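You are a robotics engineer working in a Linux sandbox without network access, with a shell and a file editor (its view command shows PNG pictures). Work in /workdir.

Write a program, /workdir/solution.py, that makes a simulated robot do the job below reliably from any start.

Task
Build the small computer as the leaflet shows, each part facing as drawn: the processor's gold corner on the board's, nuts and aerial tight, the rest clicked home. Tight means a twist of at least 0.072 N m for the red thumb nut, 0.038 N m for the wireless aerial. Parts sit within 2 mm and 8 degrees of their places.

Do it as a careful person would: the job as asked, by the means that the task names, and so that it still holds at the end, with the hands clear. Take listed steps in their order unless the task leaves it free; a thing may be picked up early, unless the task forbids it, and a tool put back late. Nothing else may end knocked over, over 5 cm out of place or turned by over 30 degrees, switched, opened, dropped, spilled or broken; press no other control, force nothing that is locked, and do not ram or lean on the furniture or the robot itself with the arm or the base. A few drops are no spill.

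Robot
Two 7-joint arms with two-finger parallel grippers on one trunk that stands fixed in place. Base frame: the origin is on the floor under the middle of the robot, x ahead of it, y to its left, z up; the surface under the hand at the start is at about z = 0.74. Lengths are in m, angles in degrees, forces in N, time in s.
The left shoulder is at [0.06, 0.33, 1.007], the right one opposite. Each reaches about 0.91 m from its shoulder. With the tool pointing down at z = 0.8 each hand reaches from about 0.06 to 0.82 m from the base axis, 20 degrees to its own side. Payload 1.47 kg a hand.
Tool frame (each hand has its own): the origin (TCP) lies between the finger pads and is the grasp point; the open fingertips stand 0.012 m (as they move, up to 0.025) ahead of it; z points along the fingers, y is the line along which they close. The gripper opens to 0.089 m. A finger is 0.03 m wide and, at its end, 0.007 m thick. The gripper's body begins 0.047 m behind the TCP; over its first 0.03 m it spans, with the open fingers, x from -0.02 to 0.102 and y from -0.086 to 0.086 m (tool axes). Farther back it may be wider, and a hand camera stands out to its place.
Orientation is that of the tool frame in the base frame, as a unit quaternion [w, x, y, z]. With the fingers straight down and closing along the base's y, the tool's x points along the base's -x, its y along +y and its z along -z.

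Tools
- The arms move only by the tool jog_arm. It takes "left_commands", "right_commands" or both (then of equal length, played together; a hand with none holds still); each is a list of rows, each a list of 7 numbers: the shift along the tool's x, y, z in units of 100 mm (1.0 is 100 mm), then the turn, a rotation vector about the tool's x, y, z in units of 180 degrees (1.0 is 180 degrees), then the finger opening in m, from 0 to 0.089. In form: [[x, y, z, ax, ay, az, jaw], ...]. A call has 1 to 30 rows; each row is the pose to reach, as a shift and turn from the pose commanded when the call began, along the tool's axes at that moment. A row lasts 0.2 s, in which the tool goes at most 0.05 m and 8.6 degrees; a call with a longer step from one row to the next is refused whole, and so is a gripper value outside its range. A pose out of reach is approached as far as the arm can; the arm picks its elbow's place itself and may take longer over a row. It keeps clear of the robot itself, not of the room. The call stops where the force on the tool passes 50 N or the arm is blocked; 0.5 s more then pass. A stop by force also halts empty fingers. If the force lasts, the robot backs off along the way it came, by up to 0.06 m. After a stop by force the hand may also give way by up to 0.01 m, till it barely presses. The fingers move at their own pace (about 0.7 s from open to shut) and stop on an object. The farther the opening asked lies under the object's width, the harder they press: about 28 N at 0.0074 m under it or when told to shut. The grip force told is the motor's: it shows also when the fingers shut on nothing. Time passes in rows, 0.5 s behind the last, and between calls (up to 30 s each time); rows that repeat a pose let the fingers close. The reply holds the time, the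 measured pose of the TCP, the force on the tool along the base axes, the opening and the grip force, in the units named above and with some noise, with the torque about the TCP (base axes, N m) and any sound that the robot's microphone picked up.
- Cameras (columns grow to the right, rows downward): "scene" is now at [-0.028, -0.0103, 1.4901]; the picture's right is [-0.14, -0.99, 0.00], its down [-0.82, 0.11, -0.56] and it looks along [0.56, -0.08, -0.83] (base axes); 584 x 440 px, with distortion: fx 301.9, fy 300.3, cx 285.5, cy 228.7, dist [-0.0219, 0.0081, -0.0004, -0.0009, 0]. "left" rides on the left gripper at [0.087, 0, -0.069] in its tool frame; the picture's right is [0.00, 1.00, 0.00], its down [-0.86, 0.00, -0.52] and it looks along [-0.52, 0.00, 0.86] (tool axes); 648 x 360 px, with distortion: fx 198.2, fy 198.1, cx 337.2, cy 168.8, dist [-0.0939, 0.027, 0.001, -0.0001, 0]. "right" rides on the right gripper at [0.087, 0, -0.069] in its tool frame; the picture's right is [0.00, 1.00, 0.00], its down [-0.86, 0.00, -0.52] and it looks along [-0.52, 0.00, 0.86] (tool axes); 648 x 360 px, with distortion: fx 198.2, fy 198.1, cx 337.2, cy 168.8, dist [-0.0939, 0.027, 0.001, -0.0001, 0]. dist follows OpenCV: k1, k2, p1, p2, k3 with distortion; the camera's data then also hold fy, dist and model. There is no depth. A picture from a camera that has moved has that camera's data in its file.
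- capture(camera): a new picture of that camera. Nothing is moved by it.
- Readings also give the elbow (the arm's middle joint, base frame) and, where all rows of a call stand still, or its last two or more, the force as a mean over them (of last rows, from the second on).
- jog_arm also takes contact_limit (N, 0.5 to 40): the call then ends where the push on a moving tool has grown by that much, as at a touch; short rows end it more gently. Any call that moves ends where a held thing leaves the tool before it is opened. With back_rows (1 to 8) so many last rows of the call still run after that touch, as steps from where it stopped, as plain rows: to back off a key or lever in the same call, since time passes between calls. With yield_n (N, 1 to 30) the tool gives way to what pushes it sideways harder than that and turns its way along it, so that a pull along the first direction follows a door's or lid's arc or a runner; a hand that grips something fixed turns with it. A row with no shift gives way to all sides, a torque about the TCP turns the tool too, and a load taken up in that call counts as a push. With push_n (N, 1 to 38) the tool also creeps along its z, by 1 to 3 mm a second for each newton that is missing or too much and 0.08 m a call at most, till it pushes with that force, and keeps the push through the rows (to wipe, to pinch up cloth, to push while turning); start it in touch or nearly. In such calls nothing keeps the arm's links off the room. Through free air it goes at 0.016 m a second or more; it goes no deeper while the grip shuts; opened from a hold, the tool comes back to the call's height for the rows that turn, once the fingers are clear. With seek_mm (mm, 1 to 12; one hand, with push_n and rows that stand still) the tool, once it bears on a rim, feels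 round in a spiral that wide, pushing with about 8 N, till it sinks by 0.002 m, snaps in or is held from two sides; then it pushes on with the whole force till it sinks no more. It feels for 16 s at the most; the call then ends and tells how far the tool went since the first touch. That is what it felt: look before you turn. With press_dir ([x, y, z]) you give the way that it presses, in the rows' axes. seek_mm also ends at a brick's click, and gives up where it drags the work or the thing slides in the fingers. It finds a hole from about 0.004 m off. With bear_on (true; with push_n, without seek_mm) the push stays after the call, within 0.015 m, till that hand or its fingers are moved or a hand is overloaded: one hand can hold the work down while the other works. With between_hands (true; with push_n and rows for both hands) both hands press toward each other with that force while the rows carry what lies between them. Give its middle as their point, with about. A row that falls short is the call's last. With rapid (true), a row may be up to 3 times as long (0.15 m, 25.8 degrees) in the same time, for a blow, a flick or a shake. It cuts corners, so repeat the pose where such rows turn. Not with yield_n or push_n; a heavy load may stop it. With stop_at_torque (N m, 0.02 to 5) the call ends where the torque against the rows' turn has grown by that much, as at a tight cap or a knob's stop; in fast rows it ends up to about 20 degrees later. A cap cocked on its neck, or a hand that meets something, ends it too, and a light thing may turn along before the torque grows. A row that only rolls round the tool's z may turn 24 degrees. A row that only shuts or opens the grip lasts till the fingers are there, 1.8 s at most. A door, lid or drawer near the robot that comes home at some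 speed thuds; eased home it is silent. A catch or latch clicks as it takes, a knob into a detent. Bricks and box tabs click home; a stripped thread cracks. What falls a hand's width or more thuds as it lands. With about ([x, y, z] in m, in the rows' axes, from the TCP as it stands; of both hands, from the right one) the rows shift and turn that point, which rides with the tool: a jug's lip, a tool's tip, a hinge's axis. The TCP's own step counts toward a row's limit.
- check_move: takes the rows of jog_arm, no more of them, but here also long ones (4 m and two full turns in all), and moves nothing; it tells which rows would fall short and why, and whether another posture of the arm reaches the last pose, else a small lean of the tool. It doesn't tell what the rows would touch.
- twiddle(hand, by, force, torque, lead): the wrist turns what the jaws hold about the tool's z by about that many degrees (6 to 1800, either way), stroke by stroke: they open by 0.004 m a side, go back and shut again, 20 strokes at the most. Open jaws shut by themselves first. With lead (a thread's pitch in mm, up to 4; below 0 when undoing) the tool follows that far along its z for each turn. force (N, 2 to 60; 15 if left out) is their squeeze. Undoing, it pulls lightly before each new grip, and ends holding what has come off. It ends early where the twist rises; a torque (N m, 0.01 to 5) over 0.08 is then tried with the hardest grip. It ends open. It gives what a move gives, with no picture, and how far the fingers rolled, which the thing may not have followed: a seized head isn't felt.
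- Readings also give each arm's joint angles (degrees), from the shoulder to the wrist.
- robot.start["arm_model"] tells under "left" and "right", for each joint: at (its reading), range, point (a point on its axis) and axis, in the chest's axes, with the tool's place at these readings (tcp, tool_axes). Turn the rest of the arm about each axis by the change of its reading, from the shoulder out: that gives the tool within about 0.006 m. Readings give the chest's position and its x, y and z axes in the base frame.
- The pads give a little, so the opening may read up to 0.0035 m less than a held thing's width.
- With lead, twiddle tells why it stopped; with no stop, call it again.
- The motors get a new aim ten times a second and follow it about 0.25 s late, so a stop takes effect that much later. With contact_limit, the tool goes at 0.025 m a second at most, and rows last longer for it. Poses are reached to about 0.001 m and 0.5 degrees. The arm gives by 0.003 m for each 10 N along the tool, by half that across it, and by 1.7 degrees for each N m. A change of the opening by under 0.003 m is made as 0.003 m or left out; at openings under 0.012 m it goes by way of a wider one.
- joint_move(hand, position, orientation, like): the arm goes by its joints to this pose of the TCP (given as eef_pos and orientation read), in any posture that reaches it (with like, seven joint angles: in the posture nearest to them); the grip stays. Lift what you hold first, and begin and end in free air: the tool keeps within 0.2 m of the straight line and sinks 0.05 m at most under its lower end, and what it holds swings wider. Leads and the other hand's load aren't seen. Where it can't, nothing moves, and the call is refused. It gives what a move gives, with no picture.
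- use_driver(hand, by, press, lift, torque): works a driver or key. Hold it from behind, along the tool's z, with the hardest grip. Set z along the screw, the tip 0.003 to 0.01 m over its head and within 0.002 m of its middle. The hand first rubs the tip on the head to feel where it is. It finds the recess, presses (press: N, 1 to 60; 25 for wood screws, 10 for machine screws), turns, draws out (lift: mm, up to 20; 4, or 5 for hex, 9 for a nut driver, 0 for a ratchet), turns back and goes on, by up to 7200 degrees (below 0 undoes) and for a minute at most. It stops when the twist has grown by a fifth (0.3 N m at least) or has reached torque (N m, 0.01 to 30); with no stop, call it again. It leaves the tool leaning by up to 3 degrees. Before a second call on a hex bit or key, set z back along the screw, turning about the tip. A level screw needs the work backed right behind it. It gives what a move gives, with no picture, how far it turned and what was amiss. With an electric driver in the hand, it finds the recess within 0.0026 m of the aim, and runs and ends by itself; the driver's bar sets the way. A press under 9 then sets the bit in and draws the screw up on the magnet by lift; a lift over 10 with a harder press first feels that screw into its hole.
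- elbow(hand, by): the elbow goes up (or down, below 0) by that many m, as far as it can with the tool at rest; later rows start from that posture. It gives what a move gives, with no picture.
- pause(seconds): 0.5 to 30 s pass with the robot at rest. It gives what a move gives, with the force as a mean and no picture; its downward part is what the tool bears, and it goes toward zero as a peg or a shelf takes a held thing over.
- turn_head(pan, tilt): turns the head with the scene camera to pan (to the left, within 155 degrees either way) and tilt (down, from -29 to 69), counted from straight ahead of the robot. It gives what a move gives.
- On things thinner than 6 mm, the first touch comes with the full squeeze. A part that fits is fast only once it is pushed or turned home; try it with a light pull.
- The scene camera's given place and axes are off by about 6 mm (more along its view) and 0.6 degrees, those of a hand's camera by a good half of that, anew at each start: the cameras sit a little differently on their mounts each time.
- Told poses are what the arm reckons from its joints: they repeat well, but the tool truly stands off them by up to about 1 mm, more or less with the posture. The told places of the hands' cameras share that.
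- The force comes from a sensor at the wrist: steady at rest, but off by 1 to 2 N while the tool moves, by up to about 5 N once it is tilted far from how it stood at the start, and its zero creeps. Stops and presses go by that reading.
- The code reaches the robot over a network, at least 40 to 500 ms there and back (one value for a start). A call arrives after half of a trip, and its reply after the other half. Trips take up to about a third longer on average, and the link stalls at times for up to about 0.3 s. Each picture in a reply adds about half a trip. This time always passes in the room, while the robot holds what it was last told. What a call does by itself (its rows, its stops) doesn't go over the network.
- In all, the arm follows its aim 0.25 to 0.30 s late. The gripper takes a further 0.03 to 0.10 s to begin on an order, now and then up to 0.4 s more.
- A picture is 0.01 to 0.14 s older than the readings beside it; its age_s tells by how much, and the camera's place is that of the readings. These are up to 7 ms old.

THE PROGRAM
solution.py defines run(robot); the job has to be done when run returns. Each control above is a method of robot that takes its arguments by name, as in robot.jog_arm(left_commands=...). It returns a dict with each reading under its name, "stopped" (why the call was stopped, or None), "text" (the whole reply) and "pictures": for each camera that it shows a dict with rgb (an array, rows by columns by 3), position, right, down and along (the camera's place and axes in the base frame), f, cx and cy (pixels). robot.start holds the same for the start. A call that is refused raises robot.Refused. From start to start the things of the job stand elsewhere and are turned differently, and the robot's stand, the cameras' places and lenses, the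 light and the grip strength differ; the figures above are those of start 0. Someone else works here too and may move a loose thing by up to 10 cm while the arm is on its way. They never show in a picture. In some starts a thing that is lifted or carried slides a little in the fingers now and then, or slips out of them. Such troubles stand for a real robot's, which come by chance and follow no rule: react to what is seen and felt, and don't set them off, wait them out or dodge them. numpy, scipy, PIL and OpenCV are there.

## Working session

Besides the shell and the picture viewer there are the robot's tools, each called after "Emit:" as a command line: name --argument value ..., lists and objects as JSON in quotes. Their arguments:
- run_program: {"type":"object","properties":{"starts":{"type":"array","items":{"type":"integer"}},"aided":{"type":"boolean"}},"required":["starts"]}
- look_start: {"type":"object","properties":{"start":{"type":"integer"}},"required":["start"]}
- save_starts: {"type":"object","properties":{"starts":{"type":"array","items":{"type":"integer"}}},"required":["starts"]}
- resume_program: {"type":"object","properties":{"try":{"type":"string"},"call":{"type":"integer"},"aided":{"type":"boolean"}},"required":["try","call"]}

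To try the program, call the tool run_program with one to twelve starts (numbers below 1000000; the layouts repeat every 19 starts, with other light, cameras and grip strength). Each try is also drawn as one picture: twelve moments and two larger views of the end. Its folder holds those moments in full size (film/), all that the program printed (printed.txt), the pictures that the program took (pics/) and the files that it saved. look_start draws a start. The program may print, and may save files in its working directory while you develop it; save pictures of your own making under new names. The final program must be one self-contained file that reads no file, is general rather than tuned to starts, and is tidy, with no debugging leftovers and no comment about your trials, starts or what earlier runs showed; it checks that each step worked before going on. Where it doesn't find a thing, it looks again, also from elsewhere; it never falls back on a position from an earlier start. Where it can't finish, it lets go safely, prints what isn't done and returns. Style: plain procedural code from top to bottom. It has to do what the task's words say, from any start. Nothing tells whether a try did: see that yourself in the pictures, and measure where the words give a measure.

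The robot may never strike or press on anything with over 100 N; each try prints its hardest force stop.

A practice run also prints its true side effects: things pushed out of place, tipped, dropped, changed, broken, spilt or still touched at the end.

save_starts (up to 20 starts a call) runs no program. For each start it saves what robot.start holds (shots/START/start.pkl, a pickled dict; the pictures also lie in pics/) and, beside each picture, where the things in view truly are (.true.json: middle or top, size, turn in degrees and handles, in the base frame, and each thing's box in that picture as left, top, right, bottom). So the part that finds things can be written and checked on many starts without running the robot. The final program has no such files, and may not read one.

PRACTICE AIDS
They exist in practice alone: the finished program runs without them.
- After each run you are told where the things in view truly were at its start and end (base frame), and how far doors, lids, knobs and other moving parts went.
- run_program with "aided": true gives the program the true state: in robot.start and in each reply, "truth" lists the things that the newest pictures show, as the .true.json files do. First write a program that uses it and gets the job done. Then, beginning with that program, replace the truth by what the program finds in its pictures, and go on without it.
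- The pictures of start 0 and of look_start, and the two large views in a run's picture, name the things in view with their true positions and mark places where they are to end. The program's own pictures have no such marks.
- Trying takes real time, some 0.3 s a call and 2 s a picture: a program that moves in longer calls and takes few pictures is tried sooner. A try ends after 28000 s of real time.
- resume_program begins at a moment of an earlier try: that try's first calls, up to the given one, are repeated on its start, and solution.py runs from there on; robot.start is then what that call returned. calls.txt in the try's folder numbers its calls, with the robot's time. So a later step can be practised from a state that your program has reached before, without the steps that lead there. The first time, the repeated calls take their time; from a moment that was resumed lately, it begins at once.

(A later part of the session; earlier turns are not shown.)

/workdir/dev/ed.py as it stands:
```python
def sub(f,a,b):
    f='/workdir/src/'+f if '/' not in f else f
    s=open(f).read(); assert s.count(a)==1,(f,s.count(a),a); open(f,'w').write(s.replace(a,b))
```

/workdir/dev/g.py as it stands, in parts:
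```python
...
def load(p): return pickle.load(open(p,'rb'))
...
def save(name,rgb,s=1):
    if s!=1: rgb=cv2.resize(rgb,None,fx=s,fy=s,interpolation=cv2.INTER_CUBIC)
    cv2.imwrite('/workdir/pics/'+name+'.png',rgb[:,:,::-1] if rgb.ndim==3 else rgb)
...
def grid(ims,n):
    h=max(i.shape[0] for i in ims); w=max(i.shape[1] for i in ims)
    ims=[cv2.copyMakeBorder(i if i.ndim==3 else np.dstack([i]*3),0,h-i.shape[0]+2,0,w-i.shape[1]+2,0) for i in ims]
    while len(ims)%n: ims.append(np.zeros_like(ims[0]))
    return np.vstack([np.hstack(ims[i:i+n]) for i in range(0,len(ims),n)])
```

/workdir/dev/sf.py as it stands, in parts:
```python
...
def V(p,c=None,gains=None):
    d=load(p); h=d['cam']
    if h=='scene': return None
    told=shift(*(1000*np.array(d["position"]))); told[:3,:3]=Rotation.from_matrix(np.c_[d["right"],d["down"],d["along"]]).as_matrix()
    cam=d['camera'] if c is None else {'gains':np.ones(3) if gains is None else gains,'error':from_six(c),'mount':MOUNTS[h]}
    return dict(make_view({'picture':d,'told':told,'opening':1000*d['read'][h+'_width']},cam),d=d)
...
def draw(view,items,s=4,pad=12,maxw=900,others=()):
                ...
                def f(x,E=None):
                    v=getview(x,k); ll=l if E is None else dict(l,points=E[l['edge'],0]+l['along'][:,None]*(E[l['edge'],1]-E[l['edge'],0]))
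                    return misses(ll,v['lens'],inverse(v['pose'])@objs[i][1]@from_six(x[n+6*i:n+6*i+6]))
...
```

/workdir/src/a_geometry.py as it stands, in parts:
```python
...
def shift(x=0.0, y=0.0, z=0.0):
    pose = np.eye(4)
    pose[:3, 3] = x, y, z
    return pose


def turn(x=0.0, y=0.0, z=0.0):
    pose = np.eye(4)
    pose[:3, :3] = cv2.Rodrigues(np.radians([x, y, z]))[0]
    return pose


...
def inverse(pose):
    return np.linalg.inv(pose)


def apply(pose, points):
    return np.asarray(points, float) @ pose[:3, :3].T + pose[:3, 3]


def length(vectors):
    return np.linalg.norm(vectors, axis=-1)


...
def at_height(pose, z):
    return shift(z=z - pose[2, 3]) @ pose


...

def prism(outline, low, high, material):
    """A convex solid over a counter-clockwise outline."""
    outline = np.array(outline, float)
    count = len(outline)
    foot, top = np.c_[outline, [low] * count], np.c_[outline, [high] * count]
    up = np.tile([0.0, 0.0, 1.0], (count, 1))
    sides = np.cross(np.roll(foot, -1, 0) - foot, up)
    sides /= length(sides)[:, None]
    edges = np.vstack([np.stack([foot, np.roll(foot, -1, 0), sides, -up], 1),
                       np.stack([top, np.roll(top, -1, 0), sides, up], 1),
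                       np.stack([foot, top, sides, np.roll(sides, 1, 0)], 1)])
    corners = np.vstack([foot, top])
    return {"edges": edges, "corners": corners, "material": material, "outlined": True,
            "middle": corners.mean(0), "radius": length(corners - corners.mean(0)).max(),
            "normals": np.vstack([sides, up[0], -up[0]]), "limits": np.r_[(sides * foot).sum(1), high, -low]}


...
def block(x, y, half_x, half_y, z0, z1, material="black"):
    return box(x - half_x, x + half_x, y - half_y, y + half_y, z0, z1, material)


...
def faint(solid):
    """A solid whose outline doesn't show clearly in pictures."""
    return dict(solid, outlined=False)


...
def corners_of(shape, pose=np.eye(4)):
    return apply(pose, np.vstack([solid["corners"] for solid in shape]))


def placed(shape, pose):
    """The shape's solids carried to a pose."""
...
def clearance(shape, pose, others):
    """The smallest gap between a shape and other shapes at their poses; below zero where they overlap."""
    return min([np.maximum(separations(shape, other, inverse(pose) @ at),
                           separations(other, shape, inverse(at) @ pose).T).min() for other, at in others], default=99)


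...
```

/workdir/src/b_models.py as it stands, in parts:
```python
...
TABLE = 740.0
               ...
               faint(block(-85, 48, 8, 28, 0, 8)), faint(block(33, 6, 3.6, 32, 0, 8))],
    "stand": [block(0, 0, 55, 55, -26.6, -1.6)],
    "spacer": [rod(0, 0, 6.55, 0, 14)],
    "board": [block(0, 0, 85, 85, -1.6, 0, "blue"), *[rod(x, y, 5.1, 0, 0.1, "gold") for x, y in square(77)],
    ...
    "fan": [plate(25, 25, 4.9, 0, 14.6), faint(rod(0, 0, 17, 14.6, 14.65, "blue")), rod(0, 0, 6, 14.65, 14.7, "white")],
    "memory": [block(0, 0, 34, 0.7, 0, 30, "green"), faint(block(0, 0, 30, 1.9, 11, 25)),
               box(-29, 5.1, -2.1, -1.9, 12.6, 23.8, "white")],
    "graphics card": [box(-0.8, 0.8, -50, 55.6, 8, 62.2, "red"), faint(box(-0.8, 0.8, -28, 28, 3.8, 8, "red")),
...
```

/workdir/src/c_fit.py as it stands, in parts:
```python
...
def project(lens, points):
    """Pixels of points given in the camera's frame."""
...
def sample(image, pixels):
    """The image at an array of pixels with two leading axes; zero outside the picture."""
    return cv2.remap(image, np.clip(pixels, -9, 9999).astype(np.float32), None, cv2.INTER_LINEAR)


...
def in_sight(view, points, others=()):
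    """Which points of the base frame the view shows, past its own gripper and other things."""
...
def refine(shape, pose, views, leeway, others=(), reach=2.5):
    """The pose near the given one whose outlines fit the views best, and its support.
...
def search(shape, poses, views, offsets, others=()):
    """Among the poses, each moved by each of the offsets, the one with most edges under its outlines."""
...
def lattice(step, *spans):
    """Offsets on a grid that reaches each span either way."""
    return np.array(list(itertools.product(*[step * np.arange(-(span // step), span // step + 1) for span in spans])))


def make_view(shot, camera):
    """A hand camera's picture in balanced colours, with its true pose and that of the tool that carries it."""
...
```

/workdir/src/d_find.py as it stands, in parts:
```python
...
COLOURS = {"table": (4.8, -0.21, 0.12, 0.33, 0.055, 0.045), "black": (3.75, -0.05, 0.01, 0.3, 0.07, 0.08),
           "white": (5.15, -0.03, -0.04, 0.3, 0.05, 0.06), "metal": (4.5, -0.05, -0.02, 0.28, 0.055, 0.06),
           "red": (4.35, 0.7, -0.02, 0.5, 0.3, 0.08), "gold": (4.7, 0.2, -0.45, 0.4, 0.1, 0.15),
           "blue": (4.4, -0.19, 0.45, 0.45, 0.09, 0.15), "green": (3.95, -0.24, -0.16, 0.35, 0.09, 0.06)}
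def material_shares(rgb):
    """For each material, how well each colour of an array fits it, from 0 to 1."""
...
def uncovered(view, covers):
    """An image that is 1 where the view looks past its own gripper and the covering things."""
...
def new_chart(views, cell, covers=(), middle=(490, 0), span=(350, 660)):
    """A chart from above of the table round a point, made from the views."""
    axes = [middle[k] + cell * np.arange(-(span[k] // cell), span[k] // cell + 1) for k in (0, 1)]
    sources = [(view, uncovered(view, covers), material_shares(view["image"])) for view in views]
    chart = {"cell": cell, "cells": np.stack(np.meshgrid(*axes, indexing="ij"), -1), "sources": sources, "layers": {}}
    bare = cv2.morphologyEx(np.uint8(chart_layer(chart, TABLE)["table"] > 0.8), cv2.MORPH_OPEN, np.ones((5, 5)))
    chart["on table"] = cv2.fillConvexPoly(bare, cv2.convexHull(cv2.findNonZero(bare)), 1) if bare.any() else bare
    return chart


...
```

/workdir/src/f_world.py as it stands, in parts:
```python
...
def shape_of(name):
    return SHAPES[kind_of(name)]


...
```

View /workdir/runs/022_start10/film.png

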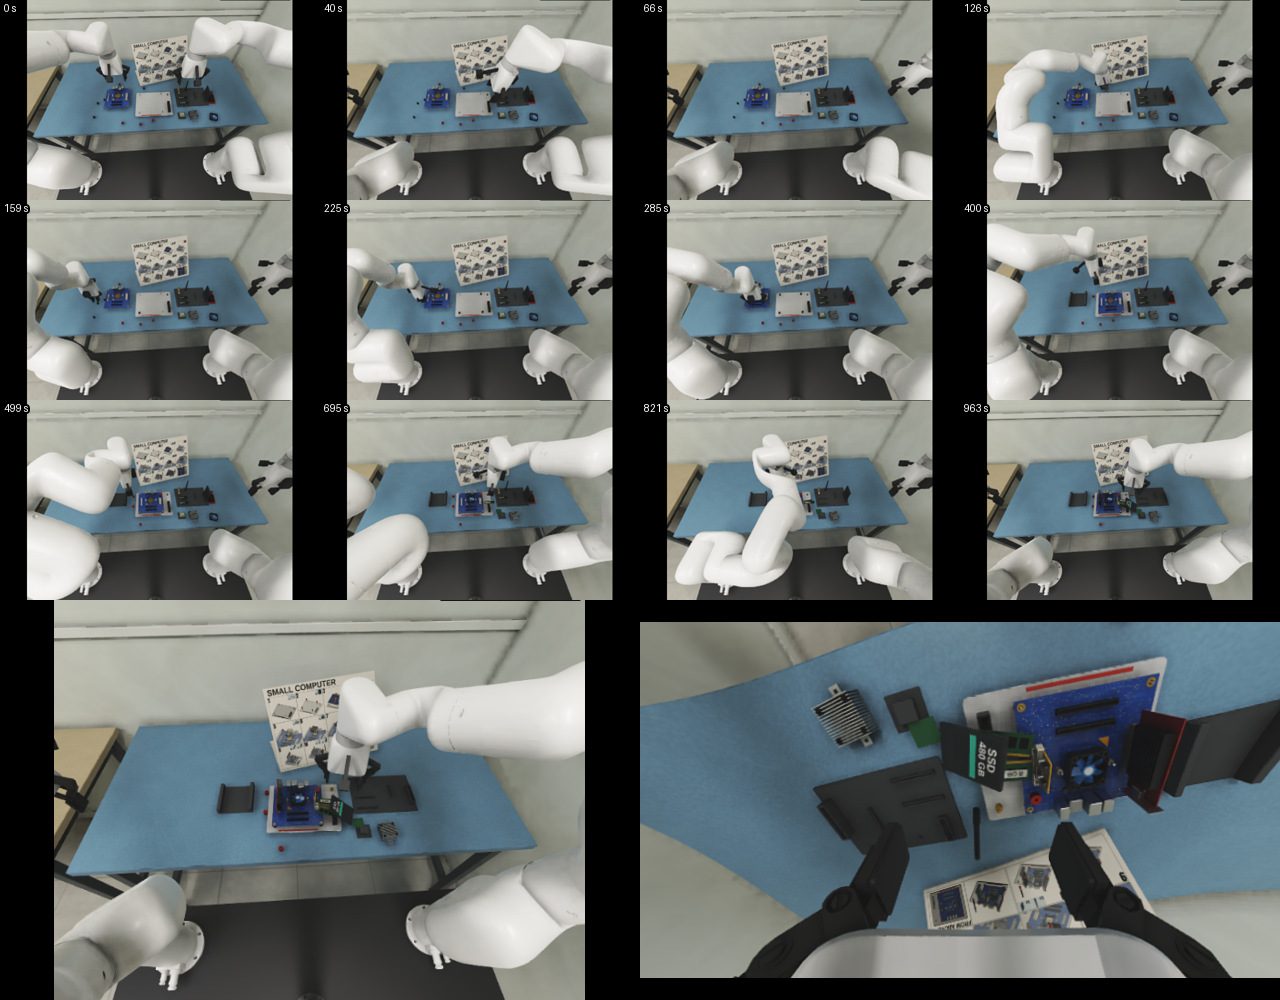

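```bash
cd /workdir && for s in 10 11 12; do grep -E "^c[0-9]+ |head pan" runs/022_start$s/texts.txt | awk '/^c/{c=$1" "$2} /head/{if($0!=p)print c,$0; p=$0}' | awk 'NR%12==1' | head -12; echo; done
```

```text
c1 jog_arm head pan, tilt: [-3.4, 55.6]

c1 jog_arm head pan, tilt: [-4.5, 59.5]

c1 jog_arm head pan, tilt: [-8.0, 59.4]
```

```bash
cd /workdir && cat > dev/closes.py <<'E'
import sys,glob,pickle,numpy as np,cv2,itertools
ims=[]
for r in sys.argv[1:]:
    fs=sorted(glob.glob(f'/workdir/runs/{r}/snap_*_close_*'))
    for k,g in itertools.groupby(fs,lambda f:f.split('close_')[1]):
        g=list(g)
        if 'nut' in k and len(ims)%2: continue
        d=pickle.load(open(g[1],'rb')); im=cv2.resize(d['rgb'][110:290,240:430],None,fx=1.4,fy=1.4,interpolation=cv2.INTER_CUBIC)
        cv2.putText(im,r[-2:]+' '+g[1].split('snap_')[1][:3]+k[:6],(2,12),0,0.45,(255,255,0)); ims.append(im)
ims=ims[:30]
while len(ims)%6: ims.append(0*ims[0])
cv2.imwrite('/workdir/pics/a.png',np.vstack([np.hstack(ims[i:i+6]) for i in range(0,len(ims),6)])[...,::-1])
E
python3 dev/closes.py 022_start{13,14,9}; cat dev/sf.py | head -60
```

```text
import re,glob,pickle,time
import os; os.environ['OPENBLAS_NUM_THREADS']='1'
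for f in sorted(glob.glob('/workdir/src/*.py')): exec(compile(open(f).read(),f,'exec'))
from g import load,save,grid
np.set_printoptions(suppress=True,linewidth=160,precision=2)
MR=np.eye(4); MR[:3,:3]=np.array([[0,1,0],[-0.8556,0,-0.5176],[-0.5176,0,0.8556]]).T
MOUNTS={'right':shift(86.9,-0.6,-69.08)@MR,'left':shift(86.4,-1.0,-69.1)@MR}
def V(p,c=None,gains=None):
    d=load(p); h=d['cam']
    if h=='scene': return None
    told=shift(*(1000*np.array(d["position"]))); told[:3,:3]=Rotation.from_matrix(np.c_[d["right"],d["down"],d["along"]]).as_matrix()
    cam=d['camera'] if c is None else {'gains':np.ones(3) if gains is None else gains,'error':from_six(c),'mount':MOUNTS[h]}
    return dict(make_view({'picture':d,'told':told,'opening':1000*d['read'][h+'_width']},cam),d=d)
def corrected(v,c): return dict(v,pose=v['told']@from_six(c))
def draw(view,items,s=4,pad=12,maxw=900,others=()):
    L=[match_edges(view,sh,T,1.0,[o for j,o in enumerate(items) if j!=i]+list(others)) for i,(sh,T) in enumerate(items)]
    P=np.vstack([l['pixels'] for l in L])
    if not len(P): return np.zeros((10,10,3),np.uint8)
    lo=np.maximum(P.min(0)-pad,0).astype(int); hi=(P.max(0)+pad).astype(int)
    im=(255*(view['image'][lo[1]:hi[1],lo[0]:hi[0]]/255)**0.6).astype(np.uint8); s=min(s,maxw/max(im.shape[:2]))
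    im=cv2.resize(im,None,fx=s,fy=s,interpolation=cv2.INTER_CUBIC)
    for l in L:
        for p,t,o in zip(l['pixels'],l['trust'],l['offset']):
            q=((p-lo+0.5)*s-0.5).round().astype(int); im[max(q[1]-1,0):q[1]+1,max(q[0]-1,0):q[0]+1]=(0,255,0) if t>0.3 and abs(o)<0.8 else (255,0,255)
    return im[::-1,::-1].copy()
def shapefit(objs,views,corr0,free_corr=True,sig=1.0,its=(2,1.5,1,1,1),vs=(0.4,0.4,0.4,0.1,0.1,0.1),name='a',cols=3,maxw=620,show=None):
    """objs: list of (text, pose, leeway); text has {name=value} or {name} fields"""
    par={}
    for t,_,_ in objs:
        for n,v in re.findall(r'\{(\w+)=([-\d.]+)\}',t): par[n]=float(v)
    names=list(par); p0=np.array([par[n] for n in names]); codes=[compile(re.sub(r'\{(\w+)(=[-\d.]+)?\}',r'P_\1',t),'m','eval') for t,_,_ in objs]
    def build(p): 
        g=dict(globals(),**{'P_'+n:v for n,v in zip(names,p)}); return [eval(c,g) for c in codes]
    ed=lambda sh:np.vstack([s['edges'] for s in sh if s['outlined']])
    n=len(names); no=len(objs); nv=len(views)
    x=np.r_[np.zeros(n+6*no),corr0 if free_corr else np.zeros(9),np.zeros(6*nv)]; ic=n+6*no
    lee=np.r_[[sig]*n,np.concatenate([o[2] for o in objs]),[4,4,4,.4,.4,.4,1,1,1] if free_corr else [1e-3]*9,list(vs)*nv]
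    def getview(x,k):
        v=corrected(views[k],x[ic:ic+9]) if free_corr else dict(views[k]); D=v['tool']@from_six(x[ic+9+6*k:ic+15+6*k])@inverse(v['tool']); v['pose']=D@v['pose']; v['tool']=D@v['tool']; return v
    for reach in its:
        shapes=build(p0+x[:n]); E0=[ed(s) for s in shapes]; dE=[[ed(s) for s in build(p0+x[:n]+0.01*e)] for e in np.eye(n)]
        poses=[o[1]@from_six(x[n+6*i:n+6*i+6]) for i,o in enumerate(objs)]
        R=[];J=[];W=[]
        for k in range(nv):
            v=getview(x,k)
            for i in range(no):
                l=match_edges(v,shapes[i],poses[i],reach,[(shapes[j],poses[j]) for j in range(no) if j!=i])
                if not len(l['points']): continue
                def f(x,E=None):
                    v=getview(x,k); ll=l if E is None else dict(l,points=E[l['edge'],0]+l['along'][:,None]*(E[l['edge'],1]-E[l['edge'],0]))
                    return misses(ll,v['lens'],inverse(v['pose'])@objs[i][1]@from_six(x[n+6*i:n+6*i+6]))
                r=f(x); j=np.zeros((len(r),len(x)),np.float32)
                for a in range(n):
                    if np.abs(dE[a][i]-E0[i]).max()>0: j[:,a]=(f(x,dE[a][i])-r)/0.01
                for a in [*range(n+6*i,n+6*i+6),*range(ic,ic+9),*range(ic+9+6*k,ic+15+6*k)]:
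                    y=x.copy(); y[a]+=0.01; j[:,a]=(f(y)-r)/0.01
                R.append(r);J.append(j);W.append(l['weight']*l['trust'])
        R=np.concatenate(R);J=np.vstack(J).astype(float);W=np.concatenate(W); d=np.zeros(len(x))
        for _ in range(4):
            w=W/(1+((R+J@d)/(0.4*reach))**2); H=(J.T*w)@J+np.diag(1/lee**2); d=-np.linalg.solve(H,(J.T*w)@R+x/lee**2)
```

View /workdir/pics/a.png

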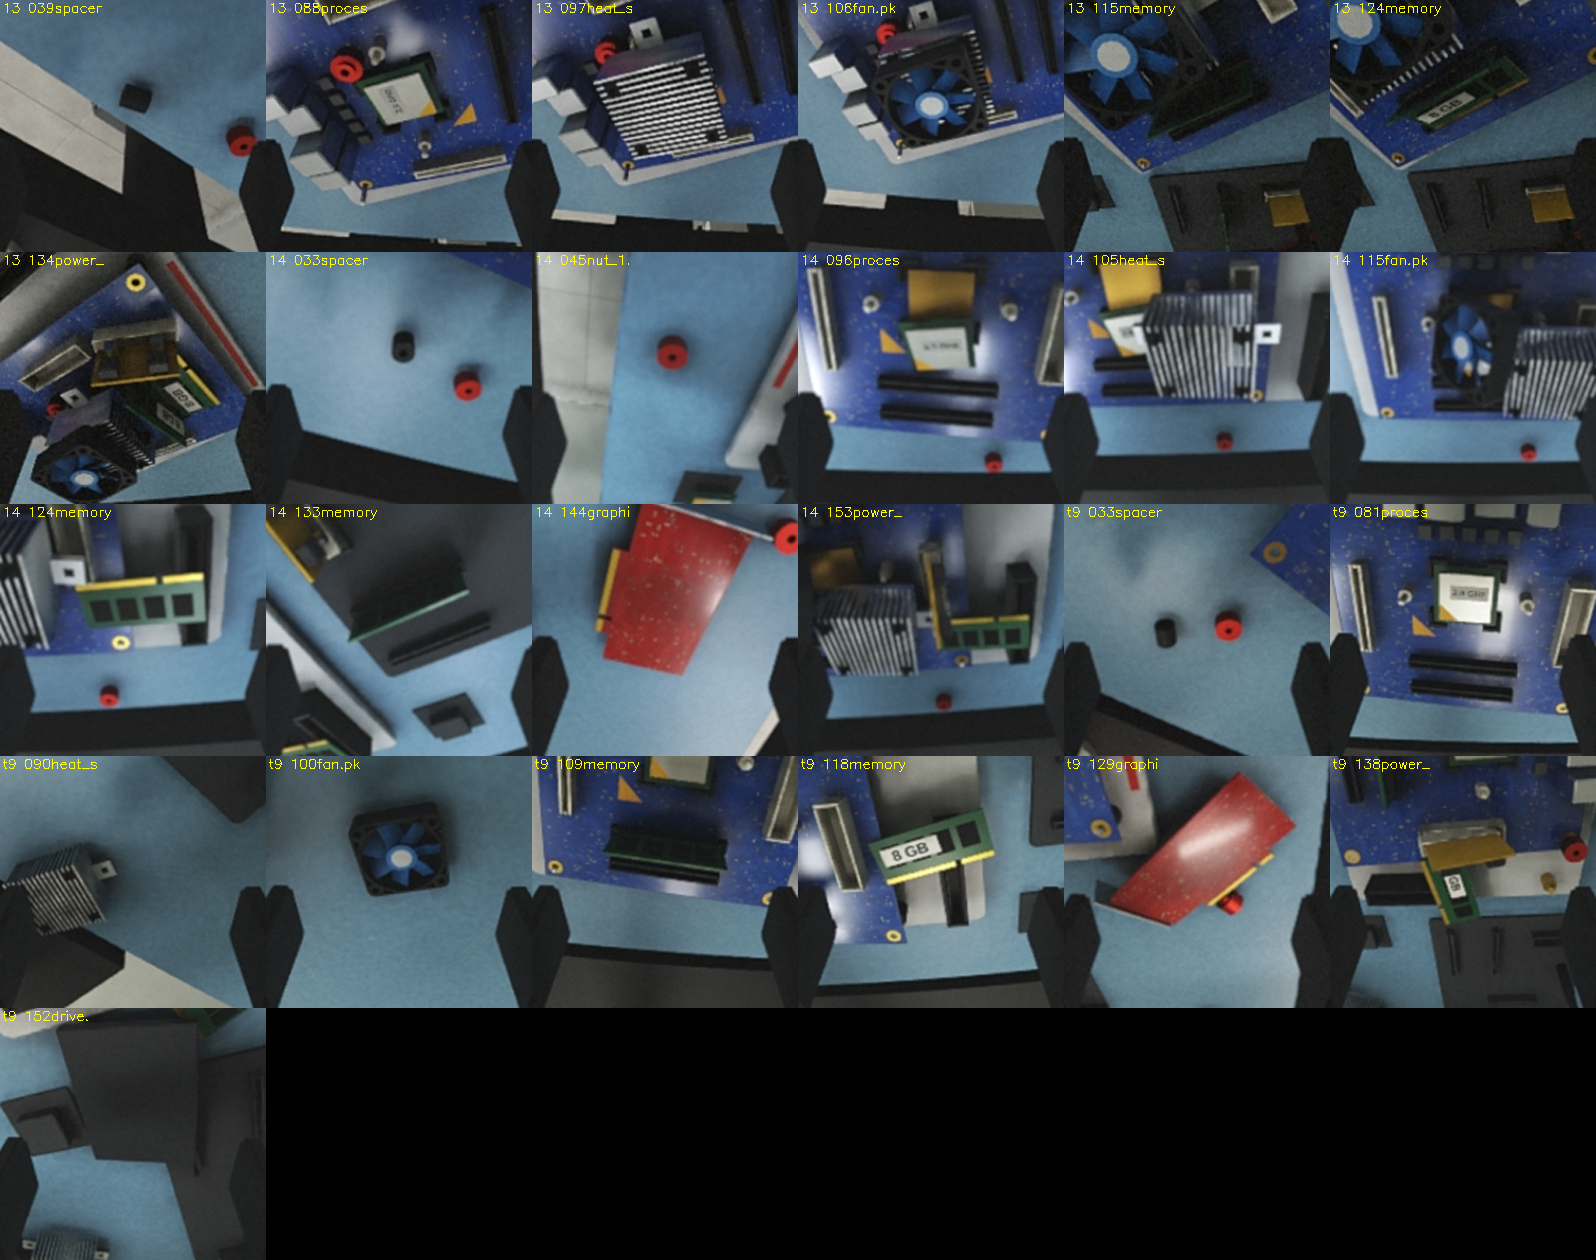

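```bash
cd /workdir/dev && tail -12 sf.py; export OMP_NUM_THREADS=1; cat > m1.py <<'E'
from sf import *
R='/workdir/runs/022_start14/'
vs=[V(f) for f in sorted(glob.glob(R+'snap_*'))[60:150]]
P0=vs[0]['d']['poses']; stand=P0['stand']; ped=at_height(P0['processor'],TABLE)
def best(p,vs,n): 
    c=[v for v in vs if in_sight(v,lattice(40,40,40,0)+p[:3,3]).mean()>0.85]
    return sorted(c,key=lambda v:length((v['pose']-p)[:3,3]))[:n]
a=best(stand,vs,3); b=best(ped,[v for v in vs if 'processor' not in v['d']['poses']],3)
S=[block(0,0,60,60,-26.6,-23.6),block(52,0,8,60,-23.6,-1.6),block(-52,0,8,60,-23.6,-1.6)]
Pd=[block(0,0,25,25,0,3),block(0,0,12,12,3,14)]
save(grid([draw(v,[(S,stand)],maxw=520,pad=25) for v in a]+[draw(v,[(Pd,ped)],s=8,maxw=420) for v in b],3),'a')
E
python3 m1.py
```

```text
        x=x+d
    sd=np.sqrt(np.diag(np.linalg.inv(H)))
    print('median miss',np.median(abs(R+J@d)[W>0.5]).round(3),len(R))
    print(' '.join(f'{a}={b:.2f}({c:.1f})' for a,b,c in zip(names,p0+x[:n],sd)))
    poses=[o[1]@from_six(x[n+6*i:n+6*i+6]) for i,o in enumerate(objs)]; shapes=build(p0+x[:n])
    for i,T in enumerate(poses): print('pose',to_six(T),x[n+6*i:n+6*i+6])
    if free_corr: print('corr',x[ic:ic+9],sd[ic:ic+9])
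    print('view sd',x[ic+9:].reshape(-1,6).std(0))
    save(name,grid([draw(getview(x,k),list(zip(shapes,poses)),6,maxw=maxw) for k in (show or range(nv))],cols))
    return x[ic:ic+9],poses
X3=np.array([0.05,2.4,-3.88,0.25,0.24,-0.04,0.24,-0.73,-0.06])
def AB(c=X3): return [V(p,c) for p in sorted(glob.glob('/workdir/runs/005_start3/snap*'))],[V(p,c) for p in sorted(glob.glob('/workdir/runs/007_start3/snap*'))]Traceback (most recent call last):
  File "/workdir/dev/m1.py", line 11, in <module>
    save(grid([draw(v,[(S,stand)],maxw=520,pad=25) for v in a]+[draw(v,[(Pd,ped)],s=8,maxw=420) for v in b],3),'a')
    ~~~~^^^^^^^^^^^^^^^^^^^^^^^^^^^^^^^^^^^^^^^^^^^^^^^^^^^^^^^^^^^^^^^^^^^^^^^^^^^^^^^^^^^^^^^^^^^^^^^^^^^^^^^^^^^
  File "/workdir/dev/g.py", line 29, in save
    cv2.imwrite('/workdir/pics/'+name+'.png',rgb[:,:,::-1] if rgb.ndim==3 else rgb)
                ~~~~~~~~~~~~~~~~^~~~~
numpy._core._exceptions._UFuncNoLoopError: ufunc 'add' did not contain a loop with signature matching types (dtype('<U14'), dtype('uint8')) -> None
```

View /workdir/pics/a.png

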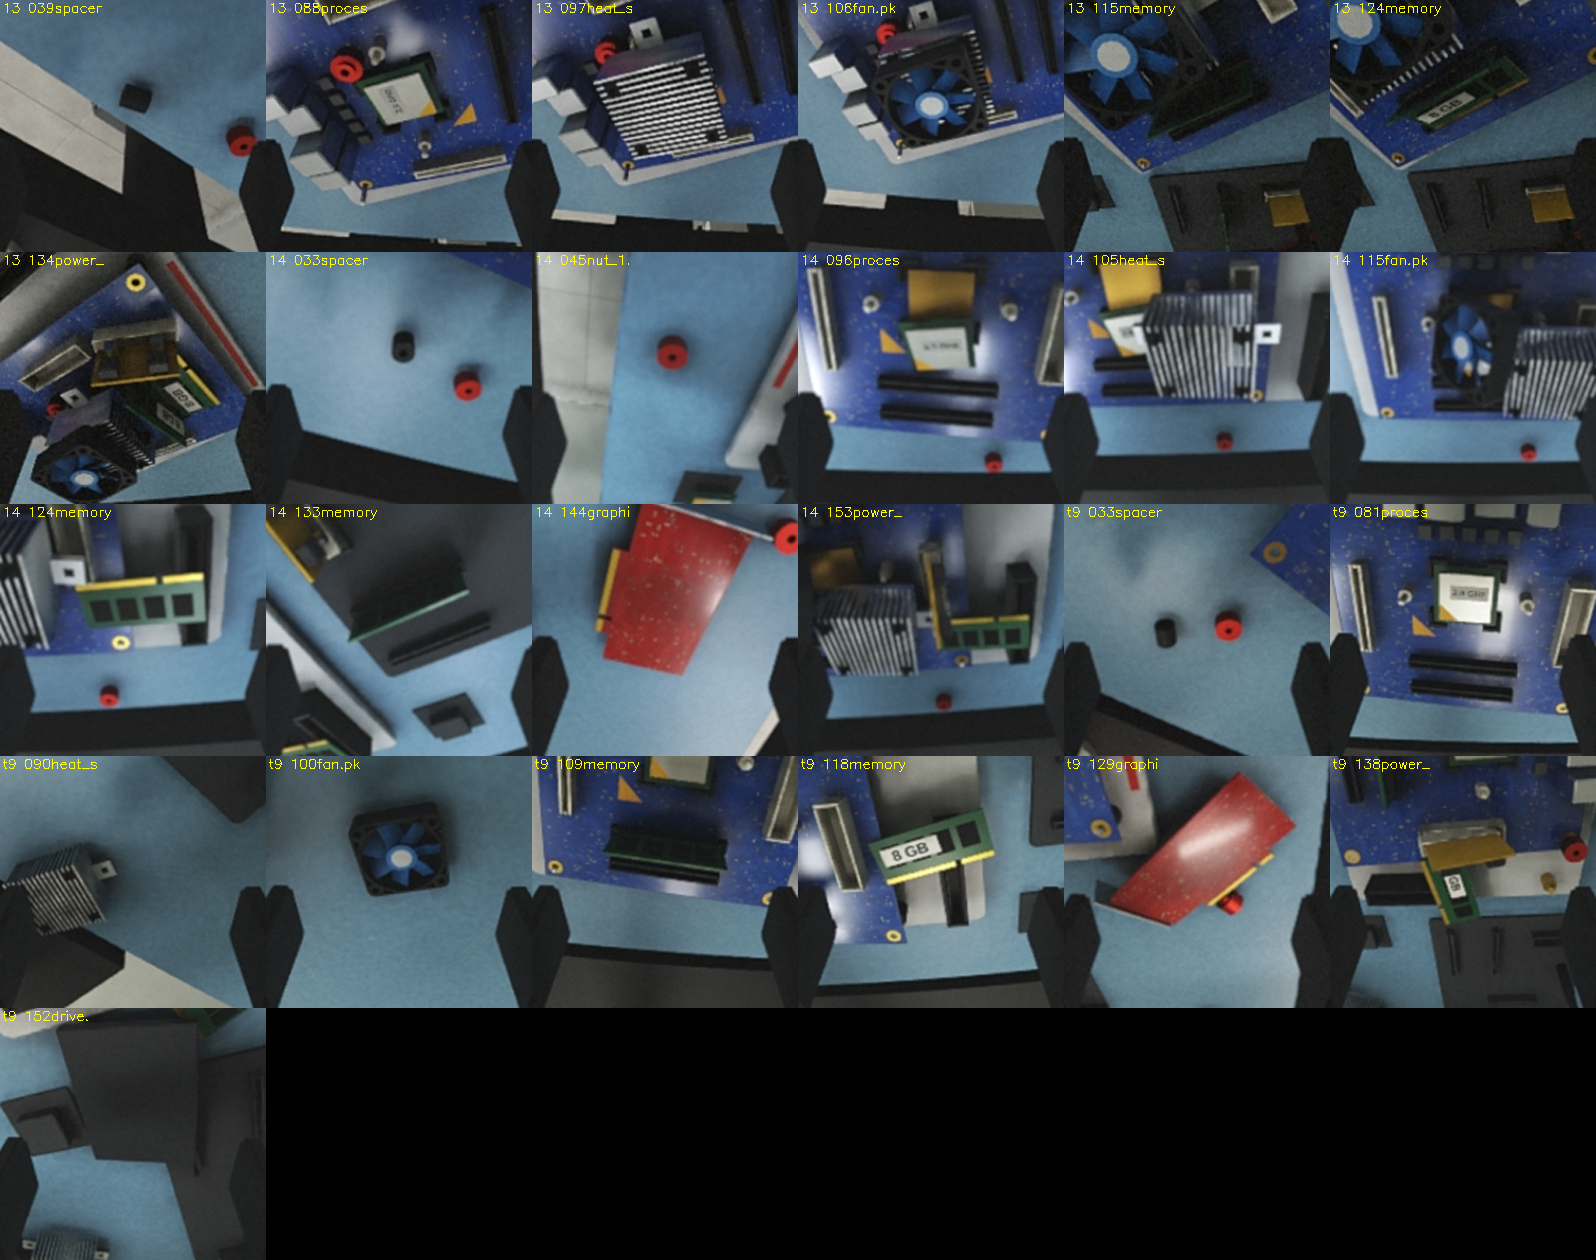

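```bash
cd /workdir/dev && export OMP_NUM_THREADS=1; rm -f ../pics/a.png; sed -i "s/^save(grid(\(.*\),3),'a')/save('a',grid(\1,3))/" m1.py; python3 m1.py
```

```text
(no output)
```

View /workdir/pics/a.png

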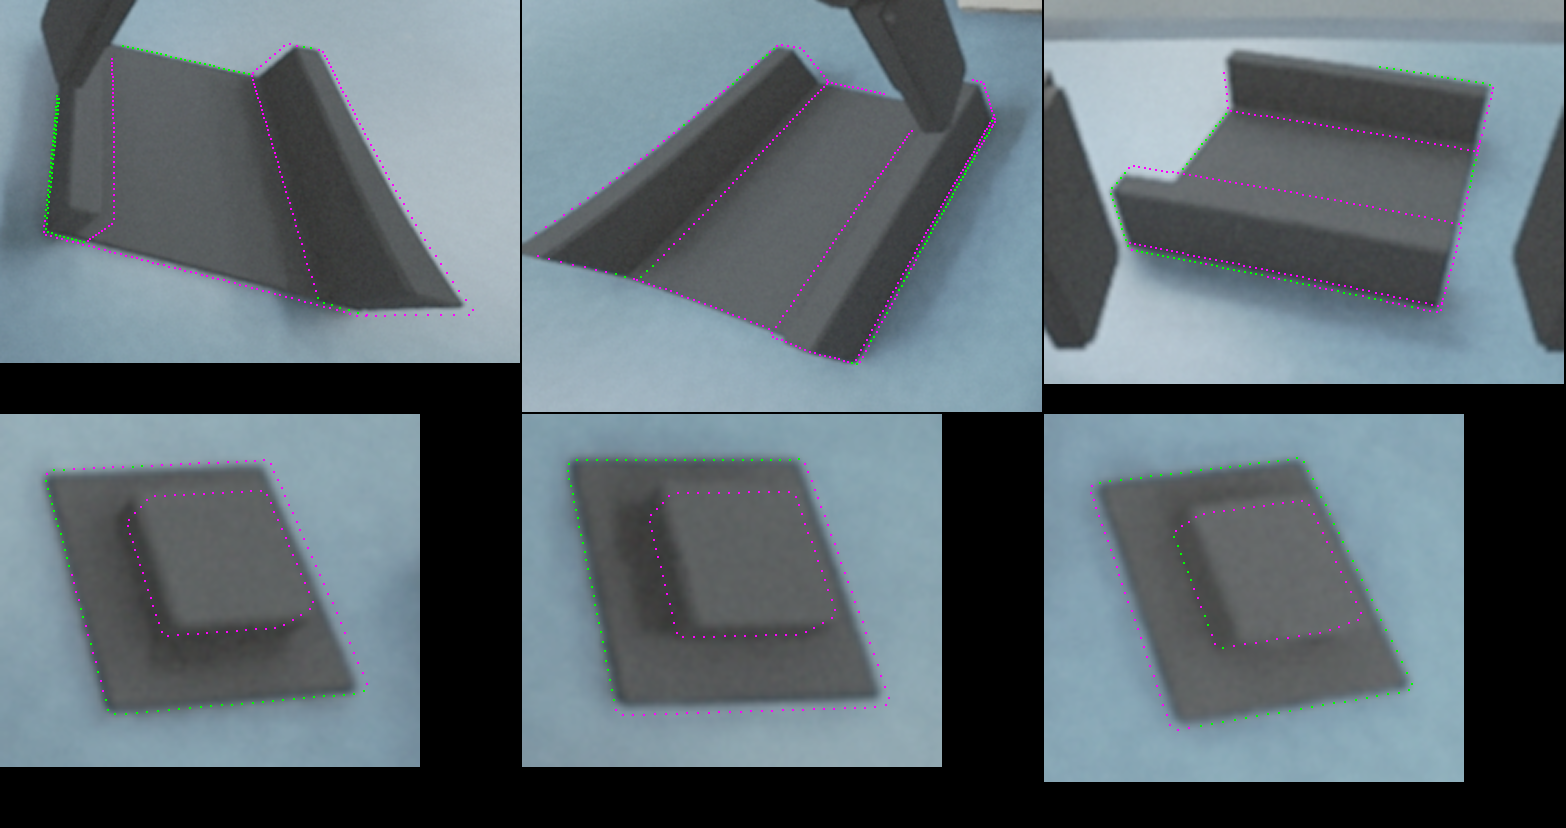

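```bash
cd /workdir && python3 - <<'E'
import sys; sys.path.insert(0,'dev')
from ed import sub
sub('b_models.py','''    "stand": [block(0, 0, 55, 55, -26.6, -1.6)],
''','''    "stand": [block(0, 0, 60, 60, -26.6, -23.6), *[block(x, 0, 5, 60, -23.6, -1.6) for x in (-55, 55)]],
    "pedestal": [block(0, 0, 25, 25, -14, -11.5), block(0, 0, 13, 13, -11.5, 0)],
''')
sub('b_models.py','''    "memory": [block(0, 0, 34, 0.7, 0, 30, "green"), faint(block(0, 0, 30, 1.9, 11, 25)),
''','''    "memory": [block(0, 0, 34, 0.7, 3.5, 30, "green"), block(0, 0, 34, 0.7, 0, 3.5, "gold"),
               *[faint(block(x, 0, 5.5, 1.9, 11, 25)) for x in (-23.4, -7.8, 7.8, 23.4)],
''')
E
cat > dev/n_find.py <<'E'


def surface_of(shape, most):
    """Points spread over a shape's surface, each with its material and its normal times the area that it stands for."""
    corners = corners_of(shape)
    points = np.random.default_rng(0).uniform(corners.min(0) - 0.5, corners.max(0) + 0.5, (60000, 3))
    gaps = np.array([(points @ solid["normals"].T - solid["limits"]).max(1) for solid in shape])
    skin = np.flatnonzero(abs(gaps.min(0) - 0.25) < 0.25)[:3000]
    solids = [shape[k] for k in gaps.argmin(0)[skin]]
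    normals = np.array([solid["normals"][(solid["normals"] @ point - solid["limits"]).argmax()]
                        for solid, point in zip(solids, points[skin])])
    points = points[skin] - gaps.min(0)[skin, None] * normals
    materials = np.array([MATERIALS.index(solid["material"]) for solid in solids])
    share = np.bincount(materials)[materials] / len(skin)
    keep = np.argsort(np.arange(len(skin)) * np.sqrt(share))[:most]
    return np.float32(points[keep]), np.float32(normals[keep] * share[keep, None] ** 0.35), materials[keep]


def rays_of(view):
    """For each pixel, the step in the base frame that goes one unit deeper into the picture."""
    fx, fy, cx, cy = view["lens"][:4]
    pixels = np.float32(np.indices(view["image"].shape[:2])[::-1].reshape(2, -1).T)
    level = cv2.undistortPoints(pixels[:, None].copy(), np.array([[fx, 0, cx], [0, fy, cy], [0, 0, 1]]), view["lens"][4:])
    return np.c_[level[:, 0], np.ones(len(level))] @ view["pose"][:3, :3].T


def first_hits2(solids, eye, rays):
    depth, material = np.full(len(rays), 9999.0), np.full(len(rays), MATERIALS.index("any"))
    units = np.float32(rays / length(rays)[:, None])
    for solid in solids:
        middle = solid["middle"] - eye
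        near = np.flatnonzero(middle @ middle - (units @ np.float32(middle)) ** 2 < solid["radius"] ** 2)
        start, slope = solid["normals"] @ eye - solid["limits"], solid["normals"] @ rays[near].T + 1e-9
        reach = -start[:, None] / slope
        enter, leave = np.where(slope < 0, reach, 0).max(0), np.where(slope > 0, reach, 9999).min(0)
        hit = enter < np.minimum(leave, depth[near])
        depth[near[hit]], material[near[hit]] = enter[hit], MATERIALS.index(solid["material"])
    return depth, material


MATERIALS = [*COLOURS, "hole", "any"]


def surprises(view, known):
    """For each material, how much each pixel speaks for it being there on top of the known solids, and their depth."""
    size = view["image"].shape[:2]
    depth, expected = (part.reshape(size) for part in first_hits2(known, view["pose"][:3, 3], rays_of(view)))
    shares = material_shares(cv2.GaussianBlur(view["image"], (0, 0), 0.5))
    shares["metal"] = np.maximum(shares["metal"], 0.8 * np.maximum(shares["white"], shares["black"]))
    shares = np.array([*shares.values(), shares["black"], np.ones(size, np.float32)])
    usual = np.max([share * cv2.dilate(np.uint8(expected == k), np.ones((5, 5))) for k, share in enumerate(shares)], 0)
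    evidence = shares * (1.05 - usual) - (1 - shares) * (0.3 + 0.7 * usual)
    return {"evidence": evidence * uncovered(view, ()), "depth": cv2.dilate(np.float32(depth), np.ones((3, 3))) + 2}


def evidence_for(surface, poses, views):
    """How much the views speak for a surface at each of the poses."""
    points, normals, materials = surface
    score, total = 0, 0
    for view in views:
        to_camera = np.float32(inverse(view["pose"]) @ poses)
        axes = to_camera[:, :3, :3].transpose(0, 2, 1)
        seen = points @ axes + to_camera[:, None, :3, 3]
        facing = -((to_camera[:, None, :3, 3] @ to_camera[:, :3, :3])[:, 0] @ normals.T + (points * normals).sum(1))
        weight = np.maximum(facing, 0) / length(to_camera[:, None, :3, 3])
        column, row = np.clip(project(np.float32(view["lens"]), seen) + 0.5, 0, np.array(view["depth"].shape[::-1]) - 1).astype(int).transpose(2, 0, 1)
        free = seen[..., 2] < view["depth"][row, column]
        score += (weight * np.where(free, view["evidence"][materials, row, column], -0.05)).sum(1)
    return score / (len(views) * length(normals).sum() / 4)


def random_poses(rng, count, spread, angle):
    poses = np.tile(np.eye(4), (count, 1, 1))
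    poses[:, :3, 3] = rng.normal(0, spread, (count, 3))
    poses[:, :3, :3] = Rotation.from_rotvec(rng.normal(0, angle, (count, 3)), degrees=True).as_matrix()
    return poses


FLIPS = np.array([turn(*vector) for vector in Rotation.create_group("O").as_rotvec(degrees=True)])


def hunt(shape, views, spots):
    """Poses of a shape, in any turn, that account for what the views show besides the known things; best first."""
    rng = np.random.default_rng(0)
    middle = shift(*(corners_of(shape).min(0) + corners_of(shape).max(0)) / 2)
    surface = surface_of(placed(shape, inverse(middle)), 200)
    size = length(surface[0]).mean()
    votes = 0
    for view in views:
        seen = apply(inverse(view["pose"]), spots).reshape(-1, 100, 3)
        pixels = project(view["lens"], seen)
        best = cv2.blur(view["evidence"][np.unique(surface[2])].max(0), (3, 3))
        votes += (sample(best, pixels) * (seen[..., 2] < sample(view["depth"], pixels))).ravel()
    spots = spots[np.argsort(-votes)[:len(spots) // 200]]
    poses = random_poses(rng, 8000, size / 2, 999)
    poses[:, :3, 3] += spots[(rng.random(len(poses)) ** 2 * len(spots)).astype(int)]
    scores = evidence_for(surface, poses, views)
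    for count in np.geomspace(300, 12, 24).astype(int):
        poses = poses[np.argsort(-scores)[:count]]
        wander = (count / 300) ** 0.5
        steps = np.concatenate([random_poses(rng, 10, size * wander / 4, 0), random_poses(rng, 10, size * wander / 8, 20 * wander),
                                FLIPS if count < 80 else [np.eye(4)]])
        trials = poses[:, None] @ steps
        scores = evidence_for(surface, trials.reshape(-1, 4, 4), views).reshape(count, -1)
        poses, scores = trials[np.arange(count), scores.argmax(1)], scores.max(1)
    return poses[np.argsort(-scores)] @ inverse(middle), np.sort(scores)[::-1]


def locate(shape, views, known, others, place, span):
    views = [dict(view, **surprises(view, known)) for view in views]
    spots = np.random.default_rng(0).uniform([-span, -span, 0], [span, span, 100], (200000, 3)) + [*place[:2], TABLE]
    poses, scores = hunt(shape, views, spots)
    middle = shift(*(corners_of(shape).min(0) + corners_of(shape).max(0)) / 2)
    centred = placed(shape, inverse(middle)); fine = surface_of(centred, 1500)
    fits = []
    for pose in poses[:8]:
        near = [thing for thing in others if clearance(shape[:1], pose, [thing]) < 60]
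        found, edges = refine(centred, pose @ middle, views, [3, 3, 3, 10, 10, 10], near, 2)
        colours = evidence_for(fine, found[None], views)[0]
        fits.append((edges + colours, found @ inverse(middle), edges, colours))
    return sorted(fits, key=lambda fit: -fit[0]), scores, views
E
cat > dev/m2.py <<'E'
from sf import *
import sys,itertools,re
exec(open('n_find.py').read())
def table_of(R):
    vs=[V(f) for f in sorted(glob.glob(R+'snap_*'))[:8]]; cam={}
    for f in sorted(glob.glob(R+'snap_*'))[::-1]:
        d=load(f); cam.setdefault(d['cam'],d['camera'])
        if len(cam)==2: break
    vs=[make_view(v,cam[v['d']['cam']]) for v in vs]
    c=new_chart(vs,6); pts=c['cells'][c['on table']>0]; r=cv2.boxPoints(cv2.minAreaRect(np.float32(pts))); r=cv2.convexHull(r)[:,0]
    r=r+5*np.sign(r.mean(0)-r)
    return prism(r,TABLE-20,TABLE,'table')
for r in sys.argv[1].split(','):
    R=f'/workdir/runs/022_start{r}/'; tab=table_of(R); fs=sorted(glob.glob(R+'snap_*')); ped=load(fs[19])['poses']['processor']
    truth={}; name=None
    for l in open(R+'log.txt'):
        if 'DROPPED' in l: name=l.split('DROPPED ')[1].split(' [')[0]
        if 'TRUE {' in l: truth[name]=eval(l.split('TRUE ')[1])
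    cache=f'/tmp/found{r}.pkl'; found=pickle.load(open(cache,'rb')) if os.path.exists(cache) else {}; order=[]; ims=[]
    for k,g in itertools.groupby(fs,lambda f:f.split('snap_')[1][4:-4]):
        if not k.startswith(('wide','close')): continue
        mode,name=k.split('_',1); name=name.replace('_',' '); order.append(name)
        if len(sys.argv)>2 and not re.search(sys.argv[2],k): continue
        vs=[V(f) for f in g]; poses={**vs[0]['d']['poses'],'pedestal':ped,**{n:p for n,p in found.items() if n in order and n!=name}}
        others=[(shape_of(n),p) for n,p in poses.items()]
        known=[tab]+[dict(s,material='any') if n=='leaflet' else s for n,p in poses.items() for s in placed(shape_of(n),p)]
        t=time.time(); fits,sc,vs=locate(shape_of(name),vs,known,others,vs[0]['tool'][:3,3],200 if mode=='wide' else 50); s,p,e,c=fits[0]
        if s>0.7: found[name]=p
        cs=corners_of(shape_of(name)); m=apply(p,(cs.min(0)+cs.max(0))/2); tr=truth.get(name); tilt=np.degrees(np.arccos(p[2,2]))
        print(r,mode[0],name[:8],'h%.2f e%.2f c%.2f'%(sc[0],e,c),'%.0fs'%(time.time()-t),('err %.1f tilt %.0f/%d'%(length(m-1000*np.array(tr['centre'])),tilt,tr['tilt'])) if tr else 'tilt %.0f'%tilt,flush=True)
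        if mode=='close' or not tr:
            im=draw(vs[1],[(shape_of(name),p)],s=6,maxw=230,others=others); cv2.putText(im,name[:7],(2,12),0,0.45,(255,255,0)); ims.append(im)
    pickle.dump(found,open(cache,'wb')); save('f'+r,grid(ims,7))
E
cd dev; export OMP_NUM_THREADS=1; (python3 m2.py 9 > /tmp/o9 2>&1 &) ; python3 m2.py 13; sleep 20; cat /tmp/o9
```

```text
13 w spacer 4 h0.76 e0.65 c0.50 5s err 4.1 tilt 151/90
13 c spacer 4 h0.92 e0.98 c0.87 4s err 0.1 tilt 90/90
13 w nut 1 h1.11 e0.73 c0.95 4s err 0.8 tilt 142/47
13 c nut 1 h1.03 e0.54 c0.89 4s err 1.5 tilt 155/47
13 w nut 2 h1.17 e0.59 c0.99 5s err 0.7 tilt 153/173
13 c nut 2 h1.04 e0.61 c0.86 5s err 0.6 tilt 170/173
13 w nut 3 h1.20 e0.64 c1.03 5s err 1.5 tilt 163/180
13 c nut 3 h1.10 e0.68 c0.93 5s err 0.8 tilt 178/180
13 w nut 4 h1.16 e0.60 c1.02 4s err 2.9 tilt 146/0
13 c nut 4 h1.13 e0.69 c1.01 5s err 3.5 tilt 179/0
13 w processo h1.09 e0.70 c0.95 6s err 0.5 tilt 12/11
13 c processo h1.00 e0.80 c0.89 7s err 0.3 tilt 11/11
13 w heat sin h0.60 e0.34 c0.53 7s err 22.5 tilt 142/3
13 c heat sin h0.50 e0.32 c0.39 5s err 25.3 tilt 153/3
13 w fan h0.54 e0.68 c0.37 5s err 0.9 tilt 4/3
13 c fan h0.50 e0.66 c0.36 5s err 0.5 tilt 3/3
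13 w memory 1 h0.08 e0.00 c0.05 5s err 76.1 tilt 22/10
13 c memory 1 h0.13 e0.49 c0.03 5s err 26.9 tilt 40/10
13 w memory 2 h0.97 e0.93 c0.99 5s err 0.4 tilt 65/62
13 c memory 2 h0.82 e0.84 c0.81 5s err 0.1 tilt 63/62
13 w power mo h0.22 e0.83 c0.17 5s err 1.2 tilt 8/7
13 c power mo h0.24 e0.83 c0.19 5s err 1.1 tilt 7/7
13 w aerial h0.89 e0.67 c0.82 5s tilt 92
13 w drive h1.15 e0.37 c0.91 5s tilt 94
9 w spacer 4 h0.73 e0.68 c0.48 5s err 3.9 tilt 168/90
9 c spacer 4 h0.81 e0.95 c0.74 5s err 0.5 tilt 89/90
9 w nut 1 h1.09 e0.58 c0.86 4s err 1.3 tilt 142/90
9 c nut 1 h1.01 e0.59 c0.86 4s err 1.5 tilt 153/90
9 w nut 2 h1.19 e0.56 c1.04 4s err 2.7 tilt 147/0
9 c nut 2 h1.15 e0.67 c1.02 5s err 3.6 tilt 180/0
9 w nut 3 h1.17 e0.49 c1.04 5s err 3.8 tilt 151/0
9 c nut 3 h1.15 e0.57 c1.01 5s err 3.3 tilt 177/0
9 w nut 4 h1.16 e0.57 c1.00 5s err 3.7 tilt 165/0
9 c nut 4 h1.15 e0.69 c1.01 5s err 3.5 tilt 179/0
9 w processo h1.08 e0.63 c0.95 6s err 1.4 tilt 5/7
9 c processo h0.99 e0.78 c0.89 5s err 1.3 tilt 6/7
9 w heat sin h0.85 e0.34 c0.73 5s err 18.9 tilt 126/0
9 c heat sin h0.64 e0.32 c0.60 5s err 22.2 tilt 147/0
9 w fan h1.12 e0.95 c1.01 4s err 1.3 tilt 1/0
9 c fan h1.05 e0.97 c0.94 5s err 1.6 tilt 0/0
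9 w memory 1 h0.08 e0.40 c-0.05 5s err 24.8 tilt 82/7
9 c memory 1 h0.16 e0.55 c0.12 5s err 1.4 tilt 8/7
9 w memory 2 h0.79 e0.96 c0.80 5s err 1.9 tilt 95/95
9 c memory 2 h0.72 e0.87 c0.77 5s err 2.0 tilt 95/95
9 w graphics h0.81 e0.64 c0.96 5s err 1.4 tilt 72/73
9 c graphics h0.73 e0.69 c0.86 5s err 1.3 tilt 72/73
9 w power mo h0.33 e0.22 c0.19 5s err 204.7 tilt 80/17
9 c power mo h0.28 e0.83 c0.25 5s err 1.8 tilt 18/17
9 w aerial h0.55 e0.20 c0.29 5s tilt 84
9 w drive h0.69 e0.19 c0.56 5s err 3.4 tilt 88/96
9 c drive h0.75 e0.41 c0.65 5s err 1.7 tilt 96/96
```

```bash
cd /workdir/dev && export OMP_NUM_THREADS=1; cat > m3.py <<'E'
from sf import *
ims=[]
for r,ns in [(13,(114,115,116,117)),(9,(108,109,110,111)),(9,(89,90,91,92)),(13,(96,97,98,99))]:
    for n in ns:
        v=V(glob.glob(f'/workdir/runs/022_start{r}/snap_{n:03d}*')[0]); im=v['image'][130:260,260:410]
        sh=material_shares(cv2.GaussianBlur(im,(0,0),0.5)); k=np.argmax(list(sh.values()),0)
        pal=np.array([(88,150,170),(0,0,0),(255,255,255),(128,128,128),(255,0,0),(230,180,0),(0,0,255),(0,200,0)],np.uint8)
        ims.append(cv2.resize(np.hstack([(255*(im/255).clip(0,1)**0.6).astype(np.uint8),pal[k]]),None,fx=1.3,fy=1.3))
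save('a',grid(ims,4))
E
python3 m3.py
```

```text
(no output)
```

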